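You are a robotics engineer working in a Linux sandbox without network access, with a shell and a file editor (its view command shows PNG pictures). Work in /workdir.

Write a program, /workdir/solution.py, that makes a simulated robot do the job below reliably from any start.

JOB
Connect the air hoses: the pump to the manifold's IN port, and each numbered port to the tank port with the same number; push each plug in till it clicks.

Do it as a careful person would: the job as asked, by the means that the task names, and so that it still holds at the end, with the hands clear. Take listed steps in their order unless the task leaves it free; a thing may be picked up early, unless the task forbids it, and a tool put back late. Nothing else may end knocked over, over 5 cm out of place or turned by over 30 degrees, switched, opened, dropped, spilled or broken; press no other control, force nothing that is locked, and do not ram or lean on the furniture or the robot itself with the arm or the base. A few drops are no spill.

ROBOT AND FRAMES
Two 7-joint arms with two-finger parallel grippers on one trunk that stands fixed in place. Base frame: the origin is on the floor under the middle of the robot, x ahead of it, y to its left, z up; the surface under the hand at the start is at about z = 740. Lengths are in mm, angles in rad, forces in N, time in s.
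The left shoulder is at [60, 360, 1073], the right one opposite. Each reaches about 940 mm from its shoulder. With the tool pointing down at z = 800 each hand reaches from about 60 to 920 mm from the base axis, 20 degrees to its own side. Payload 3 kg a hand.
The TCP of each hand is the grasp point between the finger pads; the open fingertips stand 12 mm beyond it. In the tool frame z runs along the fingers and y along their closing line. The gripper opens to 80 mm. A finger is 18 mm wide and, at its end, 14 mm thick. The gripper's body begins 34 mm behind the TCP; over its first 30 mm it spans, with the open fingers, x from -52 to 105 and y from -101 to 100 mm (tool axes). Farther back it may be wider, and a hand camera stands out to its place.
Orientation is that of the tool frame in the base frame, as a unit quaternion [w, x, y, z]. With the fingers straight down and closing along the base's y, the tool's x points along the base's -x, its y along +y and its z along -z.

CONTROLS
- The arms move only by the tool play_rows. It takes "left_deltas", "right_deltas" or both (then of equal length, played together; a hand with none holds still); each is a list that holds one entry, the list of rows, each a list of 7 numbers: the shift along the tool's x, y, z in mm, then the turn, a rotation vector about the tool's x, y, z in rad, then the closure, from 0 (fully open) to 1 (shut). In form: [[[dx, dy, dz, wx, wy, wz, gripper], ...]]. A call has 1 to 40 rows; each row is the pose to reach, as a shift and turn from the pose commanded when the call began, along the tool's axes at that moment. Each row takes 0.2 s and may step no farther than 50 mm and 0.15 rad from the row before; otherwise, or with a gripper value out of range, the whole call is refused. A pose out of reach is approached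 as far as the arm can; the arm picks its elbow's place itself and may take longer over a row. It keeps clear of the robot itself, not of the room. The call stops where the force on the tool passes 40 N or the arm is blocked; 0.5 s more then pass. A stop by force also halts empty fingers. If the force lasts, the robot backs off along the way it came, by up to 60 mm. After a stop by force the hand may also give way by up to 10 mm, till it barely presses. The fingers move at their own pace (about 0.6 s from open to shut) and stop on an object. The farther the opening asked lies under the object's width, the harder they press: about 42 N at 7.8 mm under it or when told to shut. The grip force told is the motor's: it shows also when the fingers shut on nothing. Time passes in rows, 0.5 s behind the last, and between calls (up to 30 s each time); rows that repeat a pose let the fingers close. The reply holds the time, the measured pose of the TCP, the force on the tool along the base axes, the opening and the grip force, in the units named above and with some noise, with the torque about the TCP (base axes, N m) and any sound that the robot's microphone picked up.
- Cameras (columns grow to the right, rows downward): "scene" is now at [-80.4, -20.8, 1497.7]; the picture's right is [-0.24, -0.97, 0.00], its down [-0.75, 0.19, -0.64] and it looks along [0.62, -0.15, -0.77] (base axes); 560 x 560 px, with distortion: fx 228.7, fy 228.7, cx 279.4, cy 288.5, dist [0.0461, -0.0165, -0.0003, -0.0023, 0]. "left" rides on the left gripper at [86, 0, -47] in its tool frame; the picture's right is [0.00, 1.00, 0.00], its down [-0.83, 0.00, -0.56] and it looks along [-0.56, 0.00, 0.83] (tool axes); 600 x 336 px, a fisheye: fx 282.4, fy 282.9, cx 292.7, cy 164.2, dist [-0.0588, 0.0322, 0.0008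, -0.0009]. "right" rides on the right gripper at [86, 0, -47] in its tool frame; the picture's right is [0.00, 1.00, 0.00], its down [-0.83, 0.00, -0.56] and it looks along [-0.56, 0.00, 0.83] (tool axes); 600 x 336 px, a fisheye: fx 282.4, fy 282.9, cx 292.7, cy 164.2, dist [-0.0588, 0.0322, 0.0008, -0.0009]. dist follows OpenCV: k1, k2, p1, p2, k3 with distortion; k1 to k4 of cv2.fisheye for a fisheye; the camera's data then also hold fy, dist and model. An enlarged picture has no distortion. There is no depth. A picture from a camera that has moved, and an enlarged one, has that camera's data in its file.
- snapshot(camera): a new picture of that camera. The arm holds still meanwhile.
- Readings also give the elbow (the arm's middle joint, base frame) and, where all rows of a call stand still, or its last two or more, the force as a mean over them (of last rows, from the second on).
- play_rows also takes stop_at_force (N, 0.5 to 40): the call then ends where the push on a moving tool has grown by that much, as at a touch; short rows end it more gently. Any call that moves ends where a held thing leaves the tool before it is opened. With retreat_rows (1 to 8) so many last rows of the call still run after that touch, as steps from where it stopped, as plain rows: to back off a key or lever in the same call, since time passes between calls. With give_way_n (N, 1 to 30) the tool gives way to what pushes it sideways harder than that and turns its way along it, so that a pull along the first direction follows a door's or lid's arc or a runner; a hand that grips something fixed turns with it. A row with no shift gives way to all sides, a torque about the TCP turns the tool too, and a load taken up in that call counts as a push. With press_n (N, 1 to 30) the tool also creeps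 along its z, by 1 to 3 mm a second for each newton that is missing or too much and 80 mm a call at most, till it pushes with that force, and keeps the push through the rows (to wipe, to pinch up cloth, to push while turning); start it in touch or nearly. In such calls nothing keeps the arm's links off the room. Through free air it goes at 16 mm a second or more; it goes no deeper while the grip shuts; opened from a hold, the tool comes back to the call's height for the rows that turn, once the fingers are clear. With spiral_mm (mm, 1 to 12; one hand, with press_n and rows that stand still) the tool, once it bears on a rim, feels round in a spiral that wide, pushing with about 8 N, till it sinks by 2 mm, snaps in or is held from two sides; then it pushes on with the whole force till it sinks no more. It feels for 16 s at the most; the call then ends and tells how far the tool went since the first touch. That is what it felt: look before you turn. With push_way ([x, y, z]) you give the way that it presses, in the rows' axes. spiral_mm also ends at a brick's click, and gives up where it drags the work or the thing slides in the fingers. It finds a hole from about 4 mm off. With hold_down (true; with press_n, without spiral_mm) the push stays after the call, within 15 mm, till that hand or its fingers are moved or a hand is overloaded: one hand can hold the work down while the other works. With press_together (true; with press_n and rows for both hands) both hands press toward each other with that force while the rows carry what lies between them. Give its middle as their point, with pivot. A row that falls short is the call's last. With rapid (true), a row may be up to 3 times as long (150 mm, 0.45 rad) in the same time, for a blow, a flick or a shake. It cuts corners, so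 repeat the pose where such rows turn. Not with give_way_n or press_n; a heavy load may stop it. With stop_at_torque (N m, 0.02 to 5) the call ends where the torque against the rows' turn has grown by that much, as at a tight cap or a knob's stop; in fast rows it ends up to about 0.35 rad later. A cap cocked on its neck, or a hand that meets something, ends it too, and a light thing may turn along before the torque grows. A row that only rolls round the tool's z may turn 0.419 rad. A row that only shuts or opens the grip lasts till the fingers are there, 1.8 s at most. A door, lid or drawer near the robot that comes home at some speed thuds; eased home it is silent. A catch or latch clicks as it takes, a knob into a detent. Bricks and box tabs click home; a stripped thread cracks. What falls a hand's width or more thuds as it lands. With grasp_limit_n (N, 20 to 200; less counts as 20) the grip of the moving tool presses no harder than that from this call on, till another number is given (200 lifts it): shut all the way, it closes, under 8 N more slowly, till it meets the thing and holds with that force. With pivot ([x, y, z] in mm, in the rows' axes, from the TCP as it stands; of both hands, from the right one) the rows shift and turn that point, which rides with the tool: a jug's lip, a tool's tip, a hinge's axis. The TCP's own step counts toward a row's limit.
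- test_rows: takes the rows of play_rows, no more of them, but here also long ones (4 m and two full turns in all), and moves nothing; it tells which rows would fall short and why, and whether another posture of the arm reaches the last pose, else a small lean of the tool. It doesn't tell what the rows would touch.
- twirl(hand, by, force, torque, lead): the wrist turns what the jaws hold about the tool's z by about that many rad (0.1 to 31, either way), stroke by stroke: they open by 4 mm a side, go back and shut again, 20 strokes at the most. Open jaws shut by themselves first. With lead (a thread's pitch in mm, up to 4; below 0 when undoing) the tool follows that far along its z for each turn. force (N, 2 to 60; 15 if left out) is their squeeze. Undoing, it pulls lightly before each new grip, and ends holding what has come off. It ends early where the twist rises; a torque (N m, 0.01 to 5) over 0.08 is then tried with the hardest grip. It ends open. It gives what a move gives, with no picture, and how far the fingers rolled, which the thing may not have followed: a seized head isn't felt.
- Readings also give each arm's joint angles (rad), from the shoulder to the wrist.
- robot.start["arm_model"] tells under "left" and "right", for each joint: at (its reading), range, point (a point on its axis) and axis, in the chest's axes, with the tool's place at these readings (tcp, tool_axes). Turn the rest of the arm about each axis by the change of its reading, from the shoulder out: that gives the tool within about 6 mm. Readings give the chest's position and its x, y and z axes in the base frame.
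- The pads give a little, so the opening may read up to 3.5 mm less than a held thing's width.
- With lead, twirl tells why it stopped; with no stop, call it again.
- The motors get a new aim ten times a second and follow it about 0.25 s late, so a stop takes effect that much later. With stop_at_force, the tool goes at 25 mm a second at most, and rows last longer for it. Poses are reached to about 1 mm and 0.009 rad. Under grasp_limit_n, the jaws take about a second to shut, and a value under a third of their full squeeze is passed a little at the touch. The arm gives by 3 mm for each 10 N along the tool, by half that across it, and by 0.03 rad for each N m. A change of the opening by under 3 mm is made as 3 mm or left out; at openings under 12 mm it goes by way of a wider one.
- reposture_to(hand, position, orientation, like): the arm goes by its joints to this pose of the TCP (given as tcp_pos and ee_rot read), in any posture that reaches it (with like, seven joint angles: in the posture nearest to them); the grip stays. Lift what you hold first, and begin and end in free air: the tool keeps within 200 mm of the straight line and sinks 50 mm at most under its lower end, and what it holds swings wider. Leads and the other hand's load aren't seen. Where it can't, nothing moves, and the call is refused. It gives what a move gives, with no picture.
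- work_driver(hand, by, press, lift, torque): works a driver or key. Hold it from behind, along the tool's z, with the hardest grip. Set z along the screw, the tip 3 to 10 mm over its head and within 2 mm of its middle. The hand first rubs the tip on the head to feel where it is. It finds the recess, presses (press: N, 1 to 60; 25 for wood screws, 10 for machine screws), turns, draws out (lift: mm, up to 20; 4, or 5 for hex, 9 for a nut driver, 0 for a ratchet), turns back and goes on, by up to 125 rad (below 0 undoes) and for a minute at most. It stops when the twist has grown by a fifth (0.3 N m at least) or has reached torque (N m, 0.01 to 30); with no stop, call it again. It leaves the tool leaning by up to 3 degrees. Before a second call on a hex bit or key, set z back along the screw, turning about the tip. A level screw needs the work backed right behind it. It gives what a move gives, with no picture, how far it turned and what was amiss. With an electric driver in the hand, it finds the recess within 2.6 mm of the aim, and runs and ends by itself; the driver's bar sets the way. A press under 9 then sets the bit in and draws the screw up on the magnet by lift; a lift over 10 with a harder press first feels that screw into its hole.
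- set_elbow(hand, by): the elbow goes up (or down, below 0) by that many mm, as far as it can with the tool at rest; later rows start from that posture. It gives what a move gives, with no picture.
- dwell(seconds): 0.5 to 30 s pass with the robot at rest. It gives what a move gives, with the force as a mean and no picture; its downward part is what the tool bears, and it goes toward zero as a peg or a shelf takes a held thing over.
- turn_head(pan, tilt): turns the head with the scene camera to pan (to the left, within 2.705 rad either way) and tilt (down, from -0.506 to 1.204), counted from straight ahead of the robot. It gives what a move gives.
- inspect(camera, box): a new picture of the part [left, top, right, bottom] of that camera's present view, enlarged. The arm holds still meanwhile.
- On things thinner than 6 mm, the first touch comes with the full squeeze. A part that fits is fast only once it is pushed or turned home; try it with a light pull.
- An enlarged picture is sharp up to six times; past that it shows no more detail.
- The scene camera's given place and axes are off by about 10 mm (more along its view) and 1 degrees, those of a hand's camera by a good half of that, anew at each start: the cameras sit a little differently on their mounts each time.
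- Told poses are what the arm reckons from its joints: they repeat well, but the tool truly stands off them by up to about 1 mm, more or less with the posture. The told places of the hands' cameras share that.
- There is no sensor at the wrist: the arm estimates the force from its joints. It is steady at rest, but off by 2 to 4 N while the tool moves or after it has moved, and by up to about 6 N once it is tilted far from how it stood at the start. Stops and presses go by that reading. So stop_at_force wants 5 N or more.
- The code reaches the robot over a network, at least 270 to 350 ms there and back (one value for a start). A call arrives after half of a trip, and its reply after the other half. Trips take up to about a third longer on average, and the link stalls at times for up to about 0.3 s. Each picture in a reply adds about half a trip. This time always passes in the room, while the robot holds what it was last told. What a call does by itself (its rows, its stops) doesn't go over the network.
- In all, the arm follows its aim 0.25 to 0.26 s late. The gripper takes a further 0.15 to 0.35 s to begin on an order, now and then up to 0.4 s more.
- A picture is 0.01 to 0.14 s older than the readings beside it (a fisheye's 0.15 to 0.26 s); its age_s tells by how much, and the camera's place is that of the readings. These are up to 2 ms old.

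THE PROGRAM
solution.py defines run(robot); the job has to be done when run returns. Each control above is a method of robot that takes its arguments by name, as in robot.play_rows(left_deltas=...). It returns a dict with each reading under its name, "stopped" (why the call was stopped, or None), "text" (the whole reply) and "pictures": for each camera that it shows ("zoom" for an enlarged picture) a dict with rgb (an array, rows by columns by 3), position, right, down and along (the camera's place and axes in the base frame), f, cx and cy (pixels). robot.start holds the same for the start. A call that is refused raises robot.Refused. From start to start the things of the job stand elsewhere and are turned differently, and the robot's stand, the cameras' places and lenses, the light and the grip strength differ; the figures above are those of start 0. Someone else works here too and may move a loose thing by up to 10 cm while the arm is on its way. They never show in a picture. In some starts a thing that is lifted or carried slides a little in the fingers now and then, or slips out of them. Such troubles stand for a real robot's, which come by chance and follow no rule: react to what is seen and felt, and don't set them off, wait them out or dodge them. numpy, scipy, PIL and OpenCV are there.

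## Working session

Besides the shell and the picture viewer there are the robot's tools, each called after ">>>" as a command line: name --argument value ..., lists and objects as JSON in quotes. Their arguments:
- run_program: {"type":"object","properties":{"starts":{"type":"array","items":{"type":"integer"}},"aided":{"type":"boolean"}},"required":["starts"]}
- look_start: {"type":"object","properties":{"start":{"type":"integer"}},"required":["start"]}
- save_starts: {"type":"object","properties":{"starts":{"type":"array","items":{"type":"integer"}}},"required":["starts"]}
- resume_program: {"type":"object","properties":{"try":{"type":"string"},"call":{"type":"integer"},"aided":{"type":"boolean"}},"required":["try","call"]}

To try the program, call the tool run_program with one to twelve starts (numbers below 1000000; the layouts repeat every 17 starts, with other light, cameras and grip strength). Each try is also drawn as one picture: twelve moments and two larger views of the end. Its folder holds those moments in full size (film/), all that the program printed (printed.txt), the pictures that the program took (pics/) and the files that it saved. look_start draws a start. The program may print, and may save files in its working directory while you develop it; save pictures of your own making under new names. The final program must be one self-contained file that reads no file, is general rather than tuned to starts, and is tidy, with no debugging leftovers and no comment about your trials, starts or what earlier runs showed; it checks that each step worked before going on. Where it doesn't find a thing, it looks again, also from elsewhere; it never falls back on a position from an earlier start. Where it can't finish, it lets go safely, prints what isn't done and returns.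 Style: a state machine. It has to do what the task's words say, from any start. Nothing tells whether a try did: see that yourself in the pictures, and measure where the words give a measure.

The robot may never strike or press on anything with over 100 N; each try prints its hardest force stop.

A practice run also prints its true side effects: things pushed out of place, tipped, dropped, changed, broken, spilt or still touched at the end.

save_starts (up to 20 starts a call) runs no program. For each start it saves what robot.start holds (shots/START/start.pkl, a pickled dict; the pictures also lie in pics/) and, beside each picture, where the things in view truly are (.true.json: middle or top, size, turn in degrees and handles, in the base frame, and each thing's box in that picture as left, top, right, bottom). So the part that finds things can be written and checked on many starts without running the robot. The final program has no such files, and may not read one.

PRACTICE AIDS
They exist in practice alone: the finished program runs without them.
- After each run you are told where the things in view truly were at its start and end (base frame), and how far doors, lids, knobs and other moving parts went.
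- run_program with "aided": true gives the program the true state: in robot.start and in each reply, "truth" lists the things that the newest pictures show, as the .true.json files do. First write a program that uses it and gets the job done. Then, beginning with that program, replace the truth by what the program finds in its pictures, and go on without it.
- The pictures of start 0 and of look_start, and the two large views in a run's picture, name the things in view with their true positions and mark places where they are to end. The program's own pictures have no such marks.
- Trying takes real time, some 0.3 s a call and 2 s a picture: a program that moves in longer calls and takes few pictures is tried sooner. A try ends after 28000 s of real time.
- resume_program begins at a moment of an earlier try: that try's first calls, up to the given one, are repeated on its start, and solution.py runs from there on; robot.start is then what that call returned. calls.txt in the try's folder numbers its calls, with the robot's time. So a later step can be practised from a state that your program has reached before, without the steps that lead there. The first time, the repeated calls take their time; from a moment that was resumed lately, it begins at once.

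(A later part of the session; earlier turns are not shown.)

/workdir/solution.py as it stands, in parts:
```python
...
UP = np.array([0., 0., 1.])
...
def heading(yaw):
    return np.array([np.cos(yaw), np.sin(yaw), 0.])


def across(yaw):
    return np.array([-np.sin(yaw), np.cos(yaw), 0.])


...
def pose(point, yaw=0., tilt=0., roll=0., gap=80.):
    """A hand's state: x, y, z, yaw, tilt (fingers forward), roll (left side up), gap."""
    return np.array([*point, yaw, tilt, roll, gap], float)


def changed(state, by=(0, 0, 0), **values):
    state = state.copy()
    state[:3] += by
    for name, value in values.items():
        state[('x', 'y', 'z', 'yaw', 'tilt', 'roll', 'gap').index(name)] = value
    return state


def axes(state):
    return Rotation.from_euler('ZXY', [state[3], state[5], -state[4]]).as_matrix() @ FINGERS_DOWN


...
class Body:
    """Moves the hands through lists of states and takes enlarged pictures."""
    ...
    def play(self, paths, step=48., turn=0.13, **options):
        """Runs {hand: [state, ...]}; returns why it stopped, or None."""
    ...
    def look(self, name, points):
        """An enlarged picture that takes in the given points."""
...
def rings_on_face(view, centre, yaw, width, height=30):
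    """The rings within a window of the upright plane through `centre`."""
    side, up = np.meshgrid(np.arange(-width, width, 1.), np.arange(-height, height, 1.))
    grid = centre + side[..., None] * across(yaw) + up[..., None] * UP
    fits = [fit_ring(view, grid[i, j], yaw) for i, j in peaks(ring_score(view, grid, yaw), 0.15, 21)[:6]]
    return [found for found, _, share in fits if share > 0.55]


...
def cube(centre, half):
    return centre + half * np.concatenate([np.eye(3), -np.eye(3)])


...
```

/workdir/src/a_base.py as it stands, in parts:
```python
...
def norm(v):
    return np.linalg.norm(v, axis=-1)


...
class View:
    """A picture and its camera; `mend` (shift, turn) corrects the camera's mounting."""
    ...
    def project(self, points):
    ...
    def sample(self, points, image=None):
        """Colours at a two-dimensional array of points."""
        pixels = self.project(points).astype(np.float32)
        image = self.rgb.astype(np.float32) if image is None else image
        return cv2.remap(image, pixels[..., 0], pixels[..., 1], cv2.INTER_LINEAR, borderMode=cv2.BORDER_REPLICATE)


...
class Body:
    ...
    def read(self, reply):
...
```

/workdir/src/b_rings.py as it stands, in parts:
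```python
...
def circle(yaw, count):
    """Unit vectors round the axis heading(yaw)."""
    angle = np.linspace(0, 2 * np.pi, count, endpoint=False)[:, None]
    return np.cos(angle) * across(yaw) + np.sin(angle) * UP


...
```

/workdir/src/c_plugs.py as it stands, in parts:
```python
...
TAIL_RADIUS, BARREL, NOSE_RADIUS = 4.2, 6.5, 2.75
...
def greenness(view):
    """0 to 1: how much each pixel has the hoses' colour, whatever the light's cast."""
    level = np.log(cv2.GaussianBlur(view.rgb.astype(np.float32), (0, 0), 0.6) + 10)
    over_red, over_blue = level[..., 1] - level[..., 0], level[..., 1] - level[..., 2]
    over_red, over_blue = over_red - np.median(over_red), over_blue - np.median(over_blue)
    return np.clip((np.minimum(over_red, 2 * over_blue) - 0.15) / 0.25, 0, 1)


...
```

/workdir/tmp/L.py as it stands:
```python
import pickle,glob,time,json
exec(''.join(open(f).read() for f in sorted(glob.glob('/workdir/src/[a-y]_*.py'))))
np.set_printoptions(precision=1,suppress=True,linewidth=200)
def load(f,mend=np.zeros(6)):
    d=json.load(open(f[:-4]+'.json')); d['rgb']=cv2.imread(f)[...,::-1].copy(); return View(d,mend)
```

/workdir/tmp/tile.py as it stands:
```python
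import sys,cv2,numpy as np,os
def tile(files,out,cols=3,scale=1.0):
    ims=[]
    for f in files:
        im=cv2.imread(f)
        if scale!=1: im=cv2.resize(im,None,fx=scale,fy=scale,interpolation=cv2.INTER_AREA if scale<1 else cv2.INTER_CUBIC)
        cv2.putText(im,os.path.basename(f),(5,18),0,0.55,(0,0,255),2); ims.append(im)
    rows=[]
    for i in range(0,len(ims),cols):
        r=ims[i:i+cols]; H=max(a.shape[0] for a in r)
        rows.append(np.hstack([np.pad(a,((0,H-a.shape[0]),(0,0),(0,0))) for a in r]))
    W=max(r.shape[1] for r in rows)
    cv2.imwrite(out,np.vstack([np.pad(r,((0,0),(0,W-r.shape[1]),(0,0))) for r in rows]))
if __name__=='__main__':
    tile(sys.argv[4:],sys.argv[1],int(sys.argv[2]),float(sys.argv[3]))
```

```bash
cd /workdir && cat > tmp/x1.py <<'E'

np.set_printoptions(precision=1, suppress=True, linewidth=250)
def run(robot):
    if 'pictures' not in robot.start or 'right' not in robot.start['pictures']:
        robot.start['pictures']={c:robot.snapshot(camera=c)['pictures'][c] for c in ('left','right','scene')}
    b=Body(robot); b.aim['right'][6]=0
    b.mend['right']=np.r_[7,7.4,3.8,np.radians([-.4,-.7,.1])]
    nose=np.array([-20.93,0,24.95]); P=np.array([736.45,-267.27,787.+DZ]); yaw=0.0054; U,V=heading(yaw),across(yaw)
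    def at(p,roll=0):
        s=pose(p,yaw,0.58,roll,0); return changed(s,-axes(s)@nose)
    def dev():
        v=b.look('right',cube(P-V*44,20)); r=rings_on_face(v,P-V*44,yaw,15,15)
        return r[0]-(P-V*44) if r else None
    b.play({'right':[at(P-8*U+UP*(10)),at(P-3*U-DZ*UP)]},step=20)
    for _ in range(2): b.play({'right':[changed(b.aim['right'],0.8*(at(P-3*U-DZ*UP)[:3]-b.now['right'][:3]))]*2})
    off=b.aim['right'][:3]-at(P-3*U-DZ*UP)[:3]; print('off',off,b.force['right'],dev())
    rest=b.force['right']@U; depth=-3.
    for k in range(40):
        step=1.5 if depth<2 else FEED
        sw=(0.5,1,0.5,0,-0.5,-1,-0.5,0)
        z=-DZ*UP*(depth<2)
        b.play({'right':[at(P+U*(depth+step*(i+1)/8)+off+z,AMP*s) for i,s in enumerate(sw)]},turn=0.149)
        depth+=step; now=b.now['right']; miss=now[:3]+axes(now)@nose-P
        d=dev() if depth>3 and (k%EVERY==0 or b.heard) else None
        if depth<3 or d is not None: print(round(depth,1),miss,b.force['right'],d,b.heard)
        if b.heard or miss[0]>13: break
E
cat > tmp/mkx.sh <<'E'
cd /workdir; (cat src/[a-e]_*.py; echo "$2"; cat tmp/$1.py) > solution.py
E
bash tmp/mkx.sh x1 "DZ,FEED,AMP,EVERY=0,1,0.28,1"
```

```text
(no output)
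```

>>> resume_program --try "022_start0" --call 94

```text
start 0: the program ran to its end; ended at 236 s after 35 calls; force stops 0; side effects: air hose b is still touched; picture: runs/023_start0/film.png
truly, at the start (base frame, mm): green air hose middle [687.0, -126.0, 748.0]; hose plug middle [685.0, 144.0, 751.0], turned -164.0 degrees; hose plug middle [688.0, -395.0, 752.0], turned -32.0 degrees; green air hose middle [649.0, -226.0, 748.0]; hose plug middle [648.0, 44.0, 751.0], turned -164.0 degrees; hose plug middle [651.0, -495.0, 752.0], turned -32.0 degrees; green air hose middle [611.0, -126.0, 748.0]; hose plug middle [609.0, 143.0, 751.0], turned -164.0 degrees; hose plug middle [612.0, -395.0, 751.0], turned -9.0 degrees; green air hose middle [573.0, -226.0, 748.0]; hose plug middle [572.0, 43.0, 751.0], turned -156.0 degrees; hose plug middle [575.0, -496.0, 751.0], turned -9.0 degrees; green air hose middle [535.0, -126.0, 748.0]; hose plug middle [533.0, 143.0, 751.0], turned -155.0 degrees; hose plug middle [536.0, -396.0, 751.0], turned -9.0 degrees; blue and yellow twin tank middle [784.0, -450.0, 822.0], turned -90.0 degrees
truly, at the end (base frame, mm): green air hose middle [619.0, -86.0, 754.0]; hose plug middle [620.0, 174.0, 752.0], turned -176.0 degrees; hose plug middle [726.0, -268.0, 785.0], turned 111.0 degrees; green air hose middle [563.0, -226.0, 748.0]; hose plug middle [566.0, 43.0, 752.0], turned -9.0 degrees; hose plug middle [564.0, -495.0, 752.0], turned -175.0 degrees; green air hose middle [458.0, -126.0, 743.0]; hose plug middle [456.0, 143.0, 746.0], turned -179.0 degrees; hose plug middle [459.0, -396.0, 747.0], turned -2.0 degrees; green air hose middle [403.0, -227.0, 743.0]; hose plug middle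 [402.0, 42.0, 746.0], turned -179.0 degrees; hose plug middle [405.0, -497.0, 747.0], turned -2.0 degrees; green air hose middle [348.0, -128.0, 743.0]; hose plug middle [346.0, 142.0, 747.0], turned -105.0 degrees; hose plug middle [349.0, -397.0, 747.0], turned -2.0 degrees; air manifold middle [776.0, -224.0, 776.0], turned -89.0 degrees
off [ 0.1 -0.  -0.1] [ 0.4  0.4 -1.2] [0.2 0.2 1.6]
-1.5 [-1.3  1.1  0.2] [ 1.4  1.8 -1.1] None 
0.0 [-0.5  0.3  0.6] [ 0.3  1.5 -2.4] None 
1.5 [ 1.9 -0.  -0.1] [-0.3  1.8 -3.2] None 
4.0 [ 3.8 -0.  -1.1] [-2.2  1.5 -5.8] [ 0.6 -0.3  1.6] 
5.0 [ 4.9 -0.1 -1.1] [-3.7  0.8 -5.7] [ 0.5 -0.1  1.8] 
6.0 [ 5.3 -0.1 -1.2] [-3.   0.8 -5.5] [ 0.7 -0.2  1.9] 
7.0 [ 6.4 -0.4 -0.1] [-3.3 -1.1 -4.7] [ 0.8 -0.4  1.6] 
8.0 [ 6.9 -0.3 -0.4] [-2.9 -0.7 -3.5] [ 1.1 -0.4  1.5] 
9.0 [ 7.6  0.  -0.3] [-7.1 -0.4 -3.2] [ 1.6 -0.5  1.7] 
10.0 [ 8.1 -0.  -0.2] [-5.9  0.5 -2.4] [ 2.  -0.4  1.7] 
11.0 [ 9.2 -0.2 -0.2] [-5.5  0.3 -3.6] [ 2.9 -0.7  1.8] 
12.0 [10.3 -0.3 -0.1] [-7.5  0.5 -2.7] [ 3.4 -0.7  1.5] 
13.0 [11.2 -0.4 -0.1] [-6.6  0.3 -3.5] [ 4.1 -1.3  1.5] 
14.0 [12.4 -0.5 -0.1] [-6.1  0.3 -4.7] [ 4.8 -0.9  1.5] 
15.0 [13.4 -0.2 -0.2] [-5.4 -1.  -4.3] [ 5.8 -1.   1.7]
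```

```bash
cd /workdir && ls runs/023_start0/film; python3 tmp/tile.py tmp/a.png 2 1 runs/023_start0/film.png; python3 -c "
import cv2; print(cv2.imread('runs/023_start0/film.png').shape)"
```

```text
00_0s.png
01_17s.png
02_31s.png
03_53s.png
04_76s.png
05_97s.png
06_113s.png
07_137s.png
08_163s.png
09_186s.png
10_209s.png
11_236s.png
(1000, 1280, 3)
```

View /workdir/runs/023_start0/film.png

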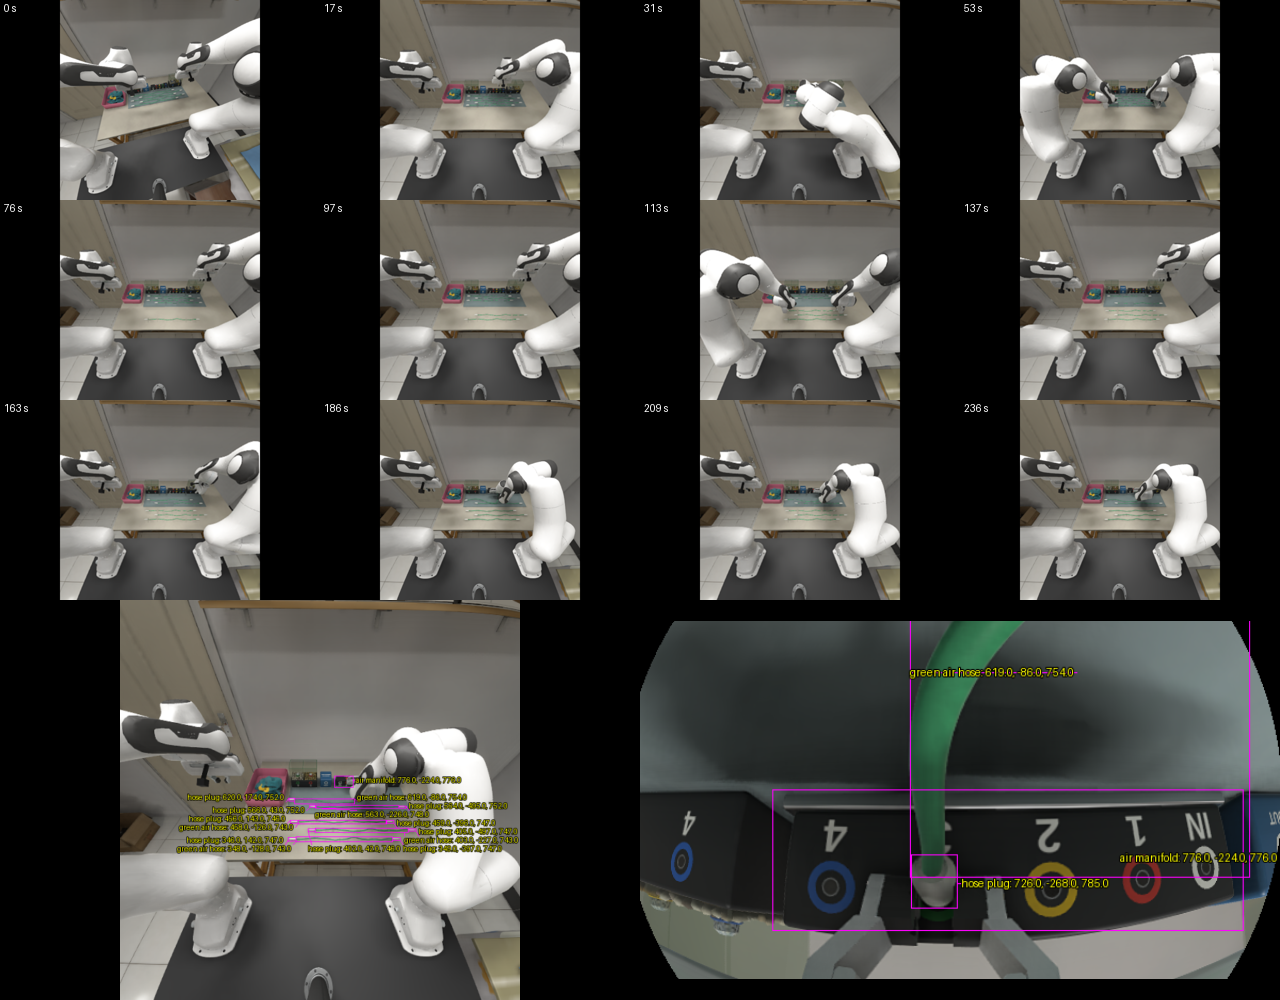

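```bash
cd /workdir && cat >> src/c_plugs.py <<'E'


def fit_circle(view, image, centre, tool, radius, angles, slope_of):
    """Moves a circle that faces along tool[:, 0] onto the edges in the picture; returns its middle and fit."""
    ways = (np.cos(angles)[:, None] * tool[:, 1] + np.sin(angles)[:, None] * tool[:, 2])
    return ways


def find_barrel(view, guess, way, reach=4.):
    """The middle of the held plug's barrel where it ends at the waist, seen from behind, and how well it fits."""
    side = np.cross(UP, way) / norm(np.cross(UP, way))
    up = np.cross(way, side)
    cell = 0.1
    span = np.arange(-120, 121) * cell
    grid = guess + span[None, :, None] * side + span[:, None, None] * up
    level = np.log(cv2.GaussianBlur(view.sample(grid), (0, 0), 1.2) + 15)
    slopes = [cv2.Sobel(level, cv2.CV_32F, *order) / 8 for order in ((1, 0), (0, 1))]
    green = cv2.dilate(view.sample(grid, greenness(view)), np.ones((7, 7), np.uint8))
    radii = BARREL * np.arange(0.9, 1.12, 0.005)
    inner = int(reach / cell)
    score = np.zeros((len(radii), 2 * inner + 1, 2 * inner + 1))
    angles = np.linspace(0, 2 * np.pi, 64, endpoint=False)
    for angle in angles:
        c, s = np.cos(angle), np.sin(angle)
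        edge = np.tanh(norm(slopes[0] * c + slopes[1] * s) / 0.15) * (1 - green)
        for k, radius in enumerate(radii):
            score[k] += cv2.getRectSubPix(edge.astype(np.float32), score.shape[1:], (120 + c * radius / cell, 120 + s * radius / cell))
    k, i, j = np.unravel_index(np.argmax(score), score.shape)
    seen = guess + cell * ((j - inner) * side + (i - inner) * up)
    return view.place + (seen - view.place) * BARREL / radii[k], score.max() / len(angles)
E
cat > tmp/p6.py <<'E'
exec(open('tmp/L.py').read())
import sys
ims=[]
for r in sys.argv[1:]:
  for e in pickle.load(open(r+'/log.pkl','rb')):
    v=View(e['data'],e['mend']); now=e['now']; T=axes(now); way=T@np.array([-np.cos(.58),0,np.sin(.58)])
    g=now[:3]+T@e['nose']-34*way; t=time.time()
    c,s=find_barrel(v,g,way); d=c-g
    print(e['tag'],np.array([d@way,d@across(now[3]),d[2]]).round(2).tolist(),round(s,2),round(time.time()-t,2))
    im=v.rgb.copy()
    for p in v.project(c+6.5*circle(now[3],32)): cv2.circle(im,tuple(p.round().astype(int)),1,(255,0,0),-1)
    ims.append(im[:400,100:500,::-1])
cv2.imwrite('tmp/a.png',np.hstack(ims[:4]))
E
python3 tmp/p6.py runs/022_start0
```

```text
ground [-0.44, 0.23, 1.44] 0.61 0.23
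port [-1.32, -0.11, 1.21] 0.67 0.19
aligned [-0.0, -0.1, 0.6] 0.5 0.2
```

View /workdir/tmp/a.png

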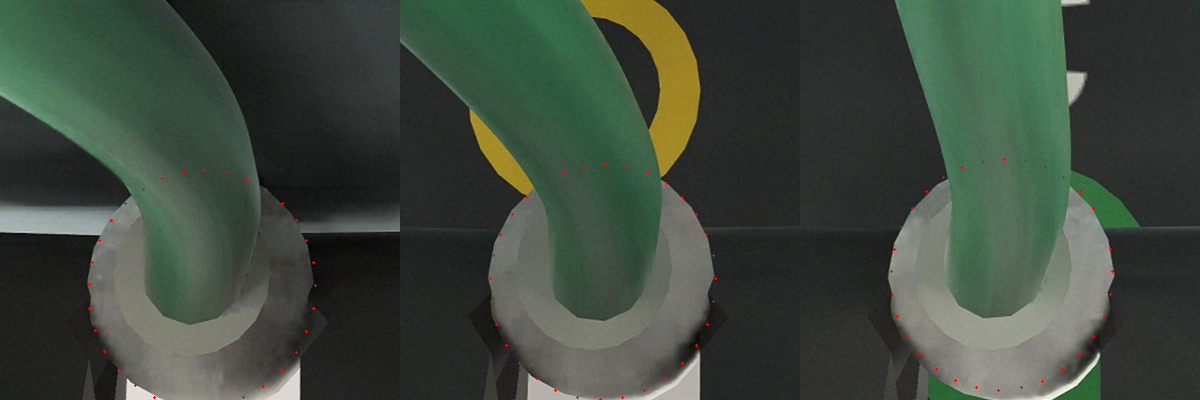

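```bash
cd /workdir && python3 - <<'E'
s=open('/workdir/src/c_plugs.py').read()
s=s[:s.index("def fit_circle")]+s[s.index("def find_barrel"):]
open('/workdir/src/c_plugs.py','w').write(s)
E
cat > tmp/x1.py <<'E'

np.set_printoptions(precision=1, suppress=True, linewidth=250)
def run(robot):
    if 'pictures' not in robot.start or 'right' not in robot.start['pictures']:
        robot.start['pictures']={c:robot.snapshot(camera=c)['pictures'][c] for c in ('left','right','scene')}
    b=Body(robot); b.aim['right'][6]=0
    b.mend['right']=np.r_[7,7.4,3.8,np.radians([-.4,-.7,.1])]
    nose=np.array([-20.93,0,24.95]); P=np.array([736.45,-267.27,787.+DZ]); yaw=0.0054; U,V=heading(yaw),across(yaw)
    def at(p,roll=0):
        s=pose(p,yaw,0.58,roll,0); return changed(s,-axes(s)@nose)
    def dev():
        v=b.look('right',cube(P-V*44,20)); r=rings_on_face(v,P-V*44,yaw,15,15)
        return r[0]-(P-V*44) if r else None
    def held():
        now=b.now['right']; g=now[:3]+axes(now)@nose-34*U
        return find_barrel(b.look('right',cube(g,10)),g,U)[0]-g
    b.play({'right':[at(P-8*U+UP*(10)),at(P-3*U-DZ*UP)]},step=20)
    for _ in range(2): b.play({'right':[changed(b.aim['right'],0.8*(at(P-3*U-DZ*UP)[:3]-b.now['right'][:3]))]*2})
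    off=b.aim['right'][:3]-at(P-3*U-DZ*UP)[:3]; print('off',off,b.force['right'],dev(),held())
    rest=b.force['right']@U; depth=-3.; re=REGRIP
    for k in range(40):
        step=1.5 if depth<2 else FEED
        sw=(0.5,1,0.5,0,-0.5,-1,-0.5,0)
        z=-DZ*UP*(depth<2)
        b.play({'right':[at(P+U*(depth+step*(i+1)/8)+off+z,AMP*s) for i,s in enumerate(sw)]},turn=0.149)
        depth+=step; now=b.now['right']; miss=now[:3]+axes(now)@nose-P
        d=dev() if depth>3 and (k%EVERY==0 or b.heard) else None
        if depth<3 or d is not None: print(round(depth,1),miss,b.force['right'],d,held(),now[6],b.heard)
        if b.heard or miss[0]>13: break
        if re and depth>=re:
            re=0; s=changed(b.now['right'],gap=20)
            b.play({'right':[changed(s,gap=0),s,s]}); print('open',held(),b.force['right'])
            s=changed(s,-6*UP); nose=nose+axes(s).T@(6*UP)
            b.play({'right':[s,s,changed(s,gap=0),changed(s,gap=0)]}); print('shut',held(),b.force['right'],b.now['right'][6])
            depth=miss[0]
E
bash tmp/mkx.sh x1 "DZ,FEED,AMP,EVERY,REGRIP=0,1,0.28,1,6"
```

```text
(no output)
```

>>> resume_program --try "022_start0" --call 94

```text
start 0: the program ran to its end; ended at 252 s after 55 calls; force stops 0; side effects: air hose b is still touched; picture: runs/024_start0/film.png
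truly, at the start (base frame, mm): green air hose middle [687.0, -126.0, 748.0]; hose plug middle [685.0, 144.0, 751.0], turned -164.0 degrees; hose plug middle [688.0, -395.0, 752.0], turned -32.0 degrees; green air hose middle [649.0, -226.0, 748.0]; hose plug middle [648.0, 44.0, 751.0], turned -164.0 degrees; hose plug middle [651.0, -495.0, 752.0], turned -32.0 degrees; green air hose middle [611.0, -126.0, 748.0]; hose plug middle [609.0, 143.0, 751.0], turned -164.0 degrees; hose plug middle [612.0, -395.0, 751.0], turned -9.0 degrees; green air hose middle [573.0, -226.0, 748.0]; hose plug middle [572.0, 43.0, 751.0], turned -156.0 degrees; hose plug middle [575.0, -496.0, 751.0], turned -9.0 degrees; green air hose middle [535.0, -126.0, 748.0]; hose plug middle [533.0, 143.0, 751.0], turned -155.0 degrees; hose plug middle [536.0, -396.0, 751.0], turned -9.0 degrees; blue and yellow twin tank middle [784.0, -450.0, 822.0], turned -90.0 degrees
truly, at the end (base frame, mm): green air hose middle [620.0, -86.0, 752.0]; hose plug middle [621.0, 174.0, 752.0], turned -177.0 degrees; hose plug middle [727.0, -269.0, 783.0], turned 129.0 degrees; green air hose middle [563.0, -226.0, 748.0]; hose plug middle [566.0, 43.0, 752.0], turned -9.0 degrees; hose plug middle [564.0, -495.0, 752.0], turned -177.0 degrees; green air hose middle [458.0, -126.0, 743.0]; hose plug middle [456.0, 143.0, 746.0], turned -179.0 degrees; hose plug middle [459.0, -396.0, 747.0], turned -2.0 degrees; green air hose middle [403.0, -227.0, 743.0]; hose plug middle [402.0, 42.0, 746.0], turned -179.0 degrees; hose plug middle [405.0, -497.0, 747.0], turned -2.0 degrees; green air hose middle [348.0, -128.0, 743.0]; hose plug middle [346.0, 142.0, 747.0], turned -105.0 degrees; hose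 plug middle [349.0, -397.0, 747.0], turned -2.0 degrees; air manifold middle [778.0, -223.0, 776.0], turned -88.0 degrees
off [-0.  -0.1 -0.4] [-0.3  0.6 -1.1] [0.2 0.1 1.7] [-2.6 -0.2  0.8]
-1.5 [-1.5 -0.4 -0.2] [ 1.  -1.8 -0.2] None [-3.   0.3  1. ] 11.4 
0.0 [-0.3 -0.6 -0.1] [ 0.1  0.4 -1.4] None [-3.  -0.1  1.2] 11.4 
1.5 [1.3 0.5 0.3] [ 1.1  0.  -2.2] None [-2.6 -0.5  0.7] 11.4 
4.0 [ 3.4 -0.1 -1.2] [-1.2  2.2 -4.4] [0.2 0.3 1.5] [-2.2  0.2  0.4] 11.2 
5.0 [ 4.1 -0.3 -1.2] [-1.1  1.8 -2.5] [0.3 0.2 1.6] [-1.7  0.   0.4] 11.2 
6.0 [ 5.1 -0.2 -1.5] [-1.2  2.1 -6.4] [0.5 0.2 1.6] [-2.6 -0.   0.4] 11.2 
open [-4.3  1.  -1.1] [-0.7 -0.1 -1.9]
shut [ 1.4 -0.7 -2.8] [ 0.1  2.2 -0.9] 11.7
6.1 [ 5.   0.3 -2. ] [-1.2  3.6 -0.6] [0.5 0.  1.7] [ 1.4 -0.6 -2.7] 11.4 
7.1 [ 5.4  0.1 -2. ] [-4.9  3.3 -1.4] [ 0.6 -0.1  1.9] [-0.4 -0.5 -2.3] 11.4 
8.1 [ 5.9 -0.2 -2.4] [-4.5  2.4  0.1] [ 1.5 -0.2  1.8] [-0.4 -0.1 -2.3] 11.7 
9.1 [ 7.3 -0.7 -2.8] [-3.6  1.9 -1.7] [ 3.4 -1.2  1.7] [-0.4 -0.5 -2.2] 11.7 
10.1 [ 8.7 -1.4 -2.9] [-5.   2.2 -1.4] [ 5.2 -1.9  1.7] [-0.9 -0.1 -2.6] 11.7 
11.1 [ 9.6 -0.9 -2.9] [-2.3 -0.2 -2.5] [ 6.5 -1.7  2.2] [ 0.  -0.4 -2.2] 11.7 
12.1 [11.5 -0.2 -2.5] [-0.9 -0.7 -2.8] [ 9.1 -1.4  2.7] [-0.4 -0.6 -2.8] 11.7 
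13.1 [12.4 -0.6 -1.7] [-2.2  1.5 -3.3] [ 9.2 -1.4  1.7] [-1.7 -0.6 -2.8] 11.7 
14.1 [13.1 -0.8 -1.6] [-1.   0.9 -3.8] [10.1 -1.6  1.7] [-2.2  0.  -3. ] 11.7
```

```bash
cd /workdir && python3 -c "
import pickle,numpy as np
for e in pickle.load(open('runs/022_start0/log.pkl','rb')):
    print(e['tag'],e['now'][:3].round(1).tolist())
    for t in e['truth']:
        if t['name']=='hose plug' and np.linalg.norm(t['centre']-e['now'][:3])<30 or 'corners' in t and min(np.linalg.norm(np.array(t['corners'])-e['now'][:3],axis=1))<40: print('  ',{k:v for k,v in t.items() if k not in('box','name')})
"; python3 tmp/tile.py tmp/a.png 4 0.7 $(ls runs/024_start0/pics/*zoom.png | tail -n 28 | awk 'NR==2||NR==5||NR==9||NR==11||NR==12||NR==13||NR==15||NR==27')
```

```text
ground [617.8, -384.1, 761.3]
   {'centre': [619.0, -126.0, 748.0], 'corners': [[619.0, 124.0, 751.0], [618.0, -375.0, 752.0], [618.0, -375.0, 752.0], [619.0, 124.0, 751.0]], 'top_z': 752.0}
   {'centre': [618.0, -395.0, 752.0], 'size': [13.0, 13.0, 40.0], 'yaw': 3.0, 'tilt': 90, 'foot_top_z': [745.0, 758.0]}
port [690.6, -217.7, 818.1]
   {'centre': [608.0, -76.0, 763.0], 'corners': [[616.0, 152.0, 752.0], [570.0, -208.0, 775.0], [682.0, -218.0, 808.0], [616.0, 152.0, 752.0]], 'top_z': 808.0}
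   {'centre': [701.0, -218.0, 808.0], 'size': [13.0, 13.0, 40.0], 'yaw': 117.0, 'tilt': 90, 'foot_top_z': [801.0, 815.0]}
aligned [702.1, -266.5, 798.6]
   {'centre': [617.0, -86.0, 757.0], 'corners': [[619.0, 153.0, 752.0], [629.0, -258.0, 777.0], [693.0, -267.0, 789.0], [619.0, 153.0, 752.0]], 'top_z': 789.0}
   {'centre': [713.0, -267.0, 789.0], 'size': [13.0, 13.0, 40.0], 'yaw': 117.0, 'tilt': 90, 'foot_top_z': [782.0, 795.0]}
```

View /workdir/tmp/a.png

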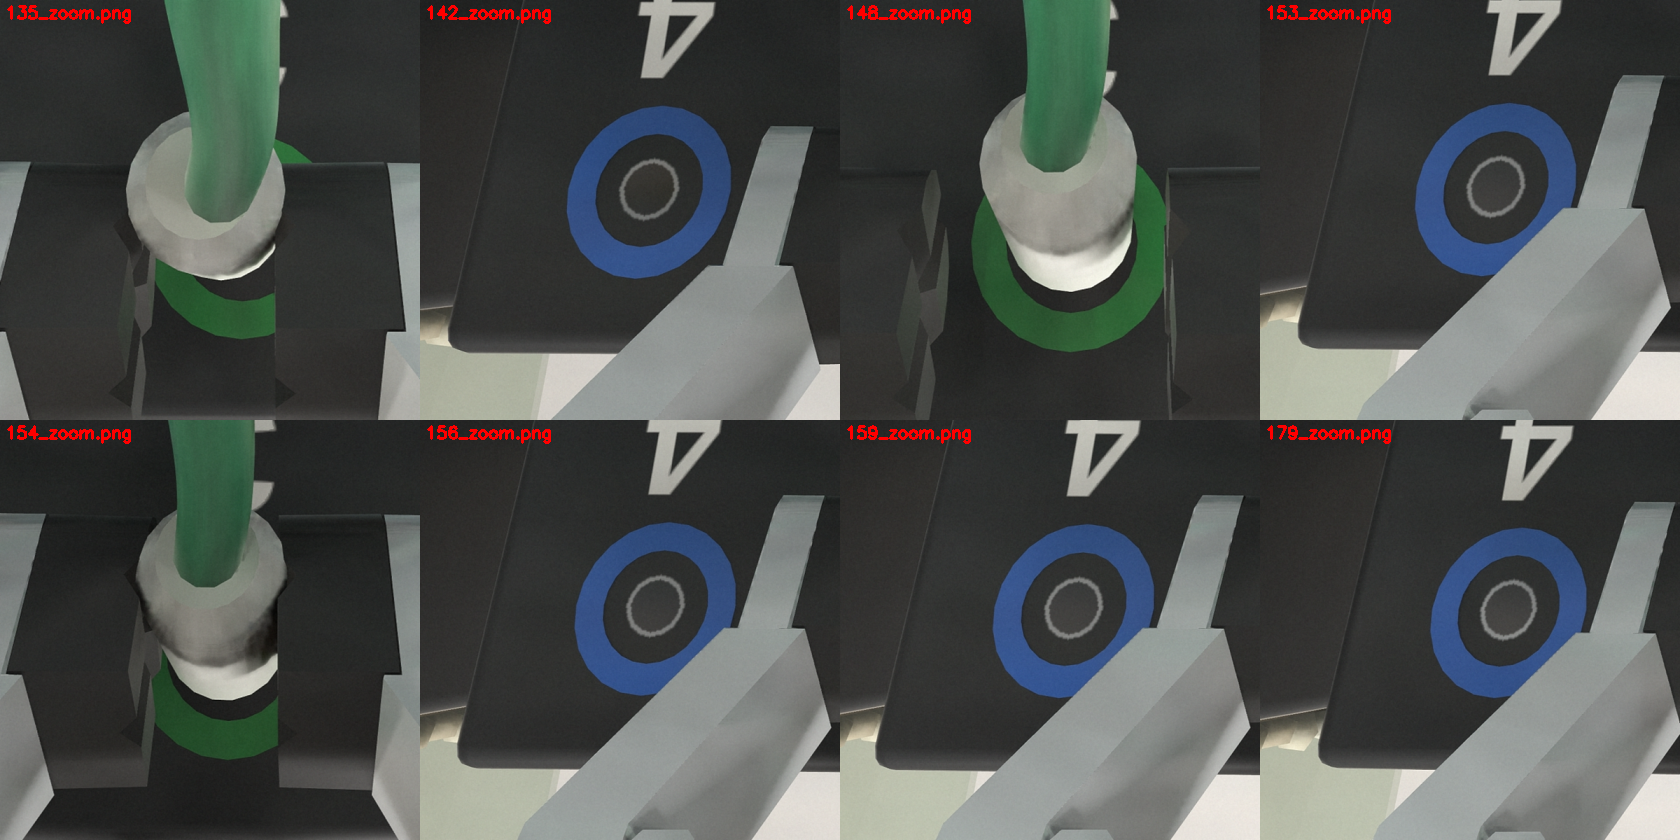

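```bash
cd /workdir && cat > tmp/x2.py <<'E'

np.set_printoptions(precision=1, suppress=True, linewidth=250)
def run(robot):
    if 'pictures' not in robot.start or 'right' not in robot.start['pictures']:
        robot.start['pictures']={c:robot.snapshot(camera=c)['pictures'][c] for c in ('left','right','scene')}
    b=Body(robot); b.aim['right'][6]=0
    nose=np.array([-20.93,0,24.95]); P=np.array([736.45,-267.27,787.]); yaw=0.0054; U,V=heading(yaw),across(yaw)
    def at(p,roll=0):
        s=pose(p,yaw,0.58,roll,0); return changed(s,-axes(s)@nose)
    def tr():
        now=b.now['right']
        return [(t['centre'],t['tilt'],t['foot_top_z']) for t in b.reply['truth'] if t['name']=='hose plug' and norm(t['centre']-now[:3])<30]+[t['centre'][0] for t in b.reply['truth'] if 'manif' in t['name']]
    b.play({'right':[at(P-8*U+UP*(10)),at(P-3*U)]},step=20); robot.snapshot(camera='right')
    for dy,dz in ((0,0),(0,-1.5),(0,-3),(0,1.5),(1.5,-1),(-1.5,-1),(0,3),(0,-4.5)):
        Q=P+V*dy+UP*dz
        b.play({'right':[at(Q-3*U)]*2})
        for _ in range(2): b.play({'right':[changed(b.aim['right'],0.8*(at(Q-3*U)[:3]-b.now['right'][:3]))]*2})
        s=b.aim['right'].copy(); print((dy,dz),tr(),b.force['right'],end='\n      ')
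        for d in (0,2,4,6):
            b.play({'right':[changed(s,U*(3+d))]*3},step=1); now=b.now['right']
            print(d,now[:3]+axes(now)@nose-P,b.force['right'],end=' | ')
        print(tr())
        b.play({'right':[s]},step=2)
E
bash tmp/mkx.sh x2 ""
```

```text
(no output)
```

>>> resume_program --try "022_start0" --call 94 --aided true

```text
start 0: the program ran to its end; ended at 289 s after 69 calls; force stops 0; side effects: air hose b is still touched; picture: runs/025_start0/film.png
truly, at the start (base frame, mm): green air hose middle [687.0, -126.0, 748.0]; hose plug middle [685.0, 144.0, 751.0], turned -164.0 degrees; hose plug middle [688.0, -395.0, 752.0], turned -32.0 degrees; green air hose middle [649.0, -226.0, 748.0]; hose plug middle [648.0, 44.0, 751.0], turned -164.0 degrees; hose plug middle [651.0, -495.0, 752.0], turned -32.0 degrees; green air hose middle [611.0, -126.0, 748.0]; hose plug middle [609.0, 143.0, 751.0], turned -164.0 degrees; hose plug middle [612.0, -395.0, 751.0], turned -9.0 degrees; green air hose middle [573.0, -226.0, 748.0]; hose plug middle [572.0, 43.0, 751.0], turned -156.0 degrees; hose plug middle [575.0, -496.0, 751.0], turned -9.0 degrees; green air hose middle [535.0, -126.0, 748.0]; hose plug middle [533.0, 143.0, 751.0], turned -155.0 degrees; hose plug middle [536.0, -396.0, 751.0], turned -9.0 degrees; blue and yellow twin tank middle [784.0, -450.0, 822.0], turned -90.0 degrees
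truly, at the end (base frame, mm): green air hose middle [618.0, -87.0, 752.0]; hose plug middle [616.0, 172.0, 752.0], turned 9.0 degrees; hose plug middle [711.0, -268.0, 783.0], turned 179.0 degrees; green air hose middle [563.0, -226.0, 748.0]; hose plug middle [566.0, 43.0, 752.0], turned -10.0 degrees; hose plug middle [563.0, -495.0, 752.0], turned -163.0 degrees; green air hose middle [458.0, -126.0, 743.0]; hose plug middle [456.0, 143.0, 746.0], turned -179.0 degrees; hose plug middle [459.0, -396.0, 747.0], turned -2.0 degrees; green air hose middle [403.0, -227.0, 743.0]; hose plug middle [402.0, 42.0, 746.0], turned -179.0 degrees; hose plug middle [405.0, -497.0, 747.0], turned -2.0 degrees; green air hose middle [348.0, -128.0, 743.0]; hose plug middle [346.0, 142.0, 747.0], turned -105.0 degrees; hose plug middle [349.0, -397.0, 747.0], turned -2.0 degrees; air manifold middle [774.0, -223.0, 776.0], turned -89.0 degrees
(0, 0) [([712.0, -268.0, 785.0], 90, [779.0, 792.0]), 772.0] [-0.1  0.3 -1. ]
      0 [ 0.2  0.4 -0.6] [-0.4 -0.2 -1.3] | 2 [ 2.2  0.  -0.8] [-0.8  0.3 -1. ] | 4 [ 3.1  0.4 -0.9] [-2.9  0.2 -1.3] | 6 [ 4.5  0.2 -0.9] [-5.7  1.1 -0.8] | [([720.0, -267.0, 786.0], 94, [778.0, 794.0]), 772.0]
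(0, -1.5) [([713.0, -268.0, 784.0], 94, [776.0, 792.0]), 772.0] [ 0.5 -0.1 -1. ]
      0 [ 0.   0.3 -2.2] [-0.2 -0.1 -2. ] | 2 [ 1.9  0.4 -2.3] [-0.2 -0.1 -1.6] | 4 [ 3.7  0.5 -2.6] [-2.7  0.1 -3.5] | 6 [ 4.7  0.4 -2.5] [-6.2  0.2 -2.2] | [([720.0, -267.0, 785.0], 97, [776.0, 793.0]), 772.0]
(0, -3) [([712.0, -267.0, 783.0], 97, [774.0, 792.0]), 772.0] [ 0.  -0.5 -1.6]
      0 [-0.6  0.5 -3.6] [-0.7 -0.1 -2. ] | 2 [ 1.4  0.6 -3.6] [-0.8 -0.1 -2. ] | 4 [ 3.2  0.8 -3.4] [-2.6  0.  -1.6] | 6 [ 5.   0.8 -3.4] [-5.9  0.8 -0.9] | [([720.0, -267.0, 784.0], 99, [774.0, 793.0]), 772.0]
(0, 1.5) [([712.0, -268.0, 789.0], 99, [779.0, 799.0]), 772.0] [ 1.2 -1.2 -2.2]
      0 [0.2 0.2 2. ] [-0.3  0.2 -1.7] | 2 [ 2.4 -0.4  1.8] [-0.2  0.5 -1.5] | 4 [ 2.6 -0.3  1.7] [-6.7  0.6 -0.6] | 6 [ 4.6 -0.6  1.9] [-6.8  0.6 -0.5] | [([720.0, -268.0, 789.0], 100, [779.0, 799.0]), 774.0]
(1.5, -1) [([712.0, -266.0, 786.0], 100, [776.0, 796.0]), 774.0] [-0.3  0.  -1. ]
      0 [-0.3  1.9 -1.1] [-0.8  0.9 -1.6] | 2 [ 1.7  1.9 -1.4] [-0.9  0.5 -1.7] | 4 [ 4.   1.7 -1.1] [-0.8  0.5 -1.5] | 6 [ 5.   0.9 -1.5] [-3.4 -0.1 -3.5] | [([720.0, -267.0, 786.0], 100, [776.0, 796.0]), 774.0]
(-1.5, -1) [([712.0, -269.0, 787.0], 100, [777.0, 797.0]), 774.0] [ 0.4  1.  -1.5]
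      0 [ 0.2 -1.5 -0.7] [-0.8 -0.1 -1.1] | 2 [ 2.5 -1.7 -0.7] [-1.3  0.4 -1.9] | 4 [ 4.  -1.6 -0.6] [-0.4  0.  -1.7] | 6 [ 4.6 -1.7 -0.8] [-3.7  0.  -1.6] | [([720.0, -269.0, 787.0], 100, [777.0, 796.0]), 774.0]
(0, 3) [([712.0, -268.0, 790.0], 100, [780.0, 800.0]), 774.0] [-0.5  0.7 -2.2]
      0 [0.3 0.3 2.6] [-0.9  0.7 -2.4] | 2 [2.3 0.3 2.7] [-0.8  0.7 -1.5] | 4 [4.1 0.3 2.6] [-0.6  0.3 -1.3] | 6 [4.6 0.4 2.5] [-6.7 -0.5 -0.5] | [([720.0, -268.0, 790.0], 100, [780.0, 800.0]), 774.0]
(0, -4.5) [([712.0, -268.0, 783.0], 100, [773.0, 793.0]), 774.0] [ 0.2  1.5 -1.2]
      0 [-0.9 -0.1 -4.7] [-0.1  1.2 -1.7] | 2 [ 1.   0.2 -5.1] [-0.4  0.5 -2.1] | 4 [ 3.4 -0.1 -4.7] [-0.7  0.9 -1.2] | 6 [ 5.4  0.  -4.5] [-1.6  2.2 -0.9] | [([721.0, -268.0, 783.0], 101, [773.0, 793.0]), 774.0]
```

```bash
cd /workdir && cat > tmp/x3.py <<'E'

np.set_printoptions(precision=1, suppress=True, linewidth=250)
def run(robot):
    b=Body(robot)
    b.play({'left':[pose((450,400,1050))]})
    def plug(near):
        return min([t for t in b.reply['truth'] if t['name']=='hose plug'],key=lambda t:norm(np.array(t['centre'])-near))
    yaw=-np.pi/2; U=heading(yaw); c=np.array([536.,-396,751])
    for tilt,clear,spot in ((0.58,1.5,-10.5),(0.58,0,-10.5),(0.58,-1.5,-10.5),(0.58,0,-7),(0.3,0,-5),(0,0,-2)):
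        s=pose(c+U*spot,yaw,tilt,gap=24); s[2]=800
        b.play({'right':[s]}); robot.snapshot(camera='right'); b.play({'right':[s]})
        c=np.array(plug(c)['centre']); s[:2]=(c+U*spot)[:2]; s[2]=770
        b.play({'right':[s]*2}); b.play({'right':[changed(s,z=750)]},step=1.5,stop_at_force=5)
        z=b.now['right'][2]; s[2]=z+clear
        b.play({'right':[s]*2}); b.play({'right':[changed(s,gap=0)]*3})
        n=b.now['right']; nose=(np.r_[(c+20*U)[:2],751.5]-n[:3])@axes(n)
        s=changed(s,z=800,gap=0); b.play({'right':[s]*2})
        print((tilt,clear,spot),'touch',z,'closed',n[2],n[6],'below',b.now['right'][2]-np.mean(plug(c)['foot_top_z']),plug(c)['tilt'],end='\n     ')
        t=changed(s,tilt=tilt-0.6); t[2]=0; t[2]=745+2.5-(axes(t)@nose)[2]
        b.play({'right':[changed(t,12*UP),changed(t,3*UP),changed(t,3*UP)]},step=10); f0=b.force['right'][2]
        for d in (0,1,2,3,4,5,6):
            b.play({'right':[changed(t,-d*UP)]*3},step=1)
            print(d,round(b.now['right'][2]-t[2],1),round(b.force['right'][2]-f0,1),plug(c)['tilt'],end=' | ')
        print()
        b.play({'right':[changed(t,15*UP),s,changed(s,z=z+4),changed(s,z=z+4,gap=24),changed(s,gap=24)]},step=15)
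E
bash tmp/mkx.sh x3 ""
```

```text
(no output)
```

>>> run_program --starts '[0]' --aided true

```text
start 0: the program ran to its end; ended at 177 s after 103 calls; force stops 0; side effects: none; picture: runs/026_start0/film.png
truly, at the start (base frame, mm): green air hose middle [687.0, -126.0, 748.0]; hose plug middle [685.0, 144.0, 751.0], turned -164.0 degrees; hose plug middle [688.0, -395.0, 752.0], turned -32.0 degrees; green air hose middle [649.0, -226.0, 748.0]; hose plug middle [648.0, 44.0, 751.0], turned -164.0 degrees; hose plug middle [651.0, -495.0, 752.0], turned -32.0 degrees; green air hose middle [611.0, -126.0, 748.0]; hose plug middle [609.0, 143.0, 751.0], turned -164.0 degrees; hose plug middle [612.0, -395.0, 751.0], turned -9.0 degrees; green air hose middle [573.0, -226.0, 748.0]; hose plug middle [572.0, 43.0, 751.0], turned -156.0 degrees; hose plug middle [575.0, -496.0, 751.0], turned -9.0 degrees; green air hose middle [535.0, -126.0, 748.0]; hose plug middle [533.0, 143.0, 751.0], turned -155.0 degrees; hose plug middle [536.0, -396.0, 751.0], turned -9.0 degrees; blue and yellow twin tank middle [784.0, -450.0, 822.0], turned -90.0 degrees
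truly, at the end (base frame, mm): green air hose middle [687.0, -126.0, 748.0]; hose plug middle [685.0, 144.0, 752.0], turned -78.0 degrees; hose plug middle [688.0, -395.0, 751.0], turned -17.0 degrees; green air hose middle [649.0, -226.0, 748.0]; hose plug middle [648.0, 44.0, 751.0], turned -165.0 degrees; hose plug middle [651.0, -495.0, 751.0], turned -16.0 degrees; green air hose middle [611.0, -126.0, 748.0]; hose plug middle [609.0, 143.0, 752.0], turned -161.0 degrees; hose plug middle [612.0, -395.0, 751.0], turned -17.0 degrees; green air hose middle [573.0, -226.0, 748.0]; hose plug middle [572.0, 43.0, 751.0], turned -163.0 degrees; hose plug middle [575.0, -496.0, 751.0], turned -6.0 degrees; green air hose middle [535.0, -131.0, 748.0]; hose plug middle [533.0, 137.0, 752.0], turned -175.0 degrees; hose plug middle [532.0, -400.0, 751.0], turned -15.0 degrees; blue and yellow twin tank middle [784.0, -450.0, 822.0], turned -90.0 degrees
(0.58, 1.5, -10.5) touch 761.1 closed 762.3 11.4 below 11.0 90
     0 -0.1 -0.1 56 | 1 -0.9 -0.5 56 | 2 -1.7 0.7 56 | 3 -1.7 2.7 56 | 4 -1.8 5.1 57 | 5 -2.6 6.3 59 | 6 -2.8 7.4 59 | 
(0.58, 0, -10.5) touch 760.3 closed 760.4 11.4 below 8.399999999999977 91
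     0 0.1 0.4 56 | 1 -1.1 0.0 56 | 2 -1.7 2.1 57 | 3 -1.8 5.7 57 | 4 -2.2 6.0 58 | 5 -2.5 7.7 59 | 6 -3.5 8.6 61 | 
(0.58, -1.5, -10.5) touch 761.1 closed 760.2 11.4 below 8.600000000000023 91
     0 -0.1 0.2 57 | 1 -1.4 0.1 57 | 2 -1.6 2.7 57 | 3 -1.9 5.4 57 | 4 -2.4 6.6 59 | 5 -2.6 8.0 60 | 6 -3.6 9.0 62 | 
(0.58, 0, -7) touch 761.3 closed 761.4 11.4 below 9.600000000000023 90
     0 -0.6 0.8 56 | 1 -1.3 0.8 56 | 2 -1.8 2.5 56 | 3 -1.8 3.7 56 | 4 -2.1 6.0 57 | 5 -2.6 8.4 58 | 6 -2.8 8.4 59 | 
(0.3, 0, -5) touch 759.4 closed 759.8 11.7 below 8.200000000000045 91
     0 -0.1 0.2 57 | 1 -1.2 0.1 57 | 2 -1.8 1.4 58 | 3 -1.8 3.2 58 | 4 -1.9 6.0 58 | 5 -1.9 8.7 58 | 6 -2.3 10.9 59 | 
(0, 0, -2) touch 757.4 closed 757.4 11.7 below 5.7000000000000455 90
     0 -0.3 -0.3 56 | 1 -1.2 0.1 56 | 2 -1.8 1.4 56 | 3 -1.8 3.3 56 | 4 -1.8 6.2 56 | 5 -1.8 9.0 56 | 6 -1.9 12.0 56 |
```

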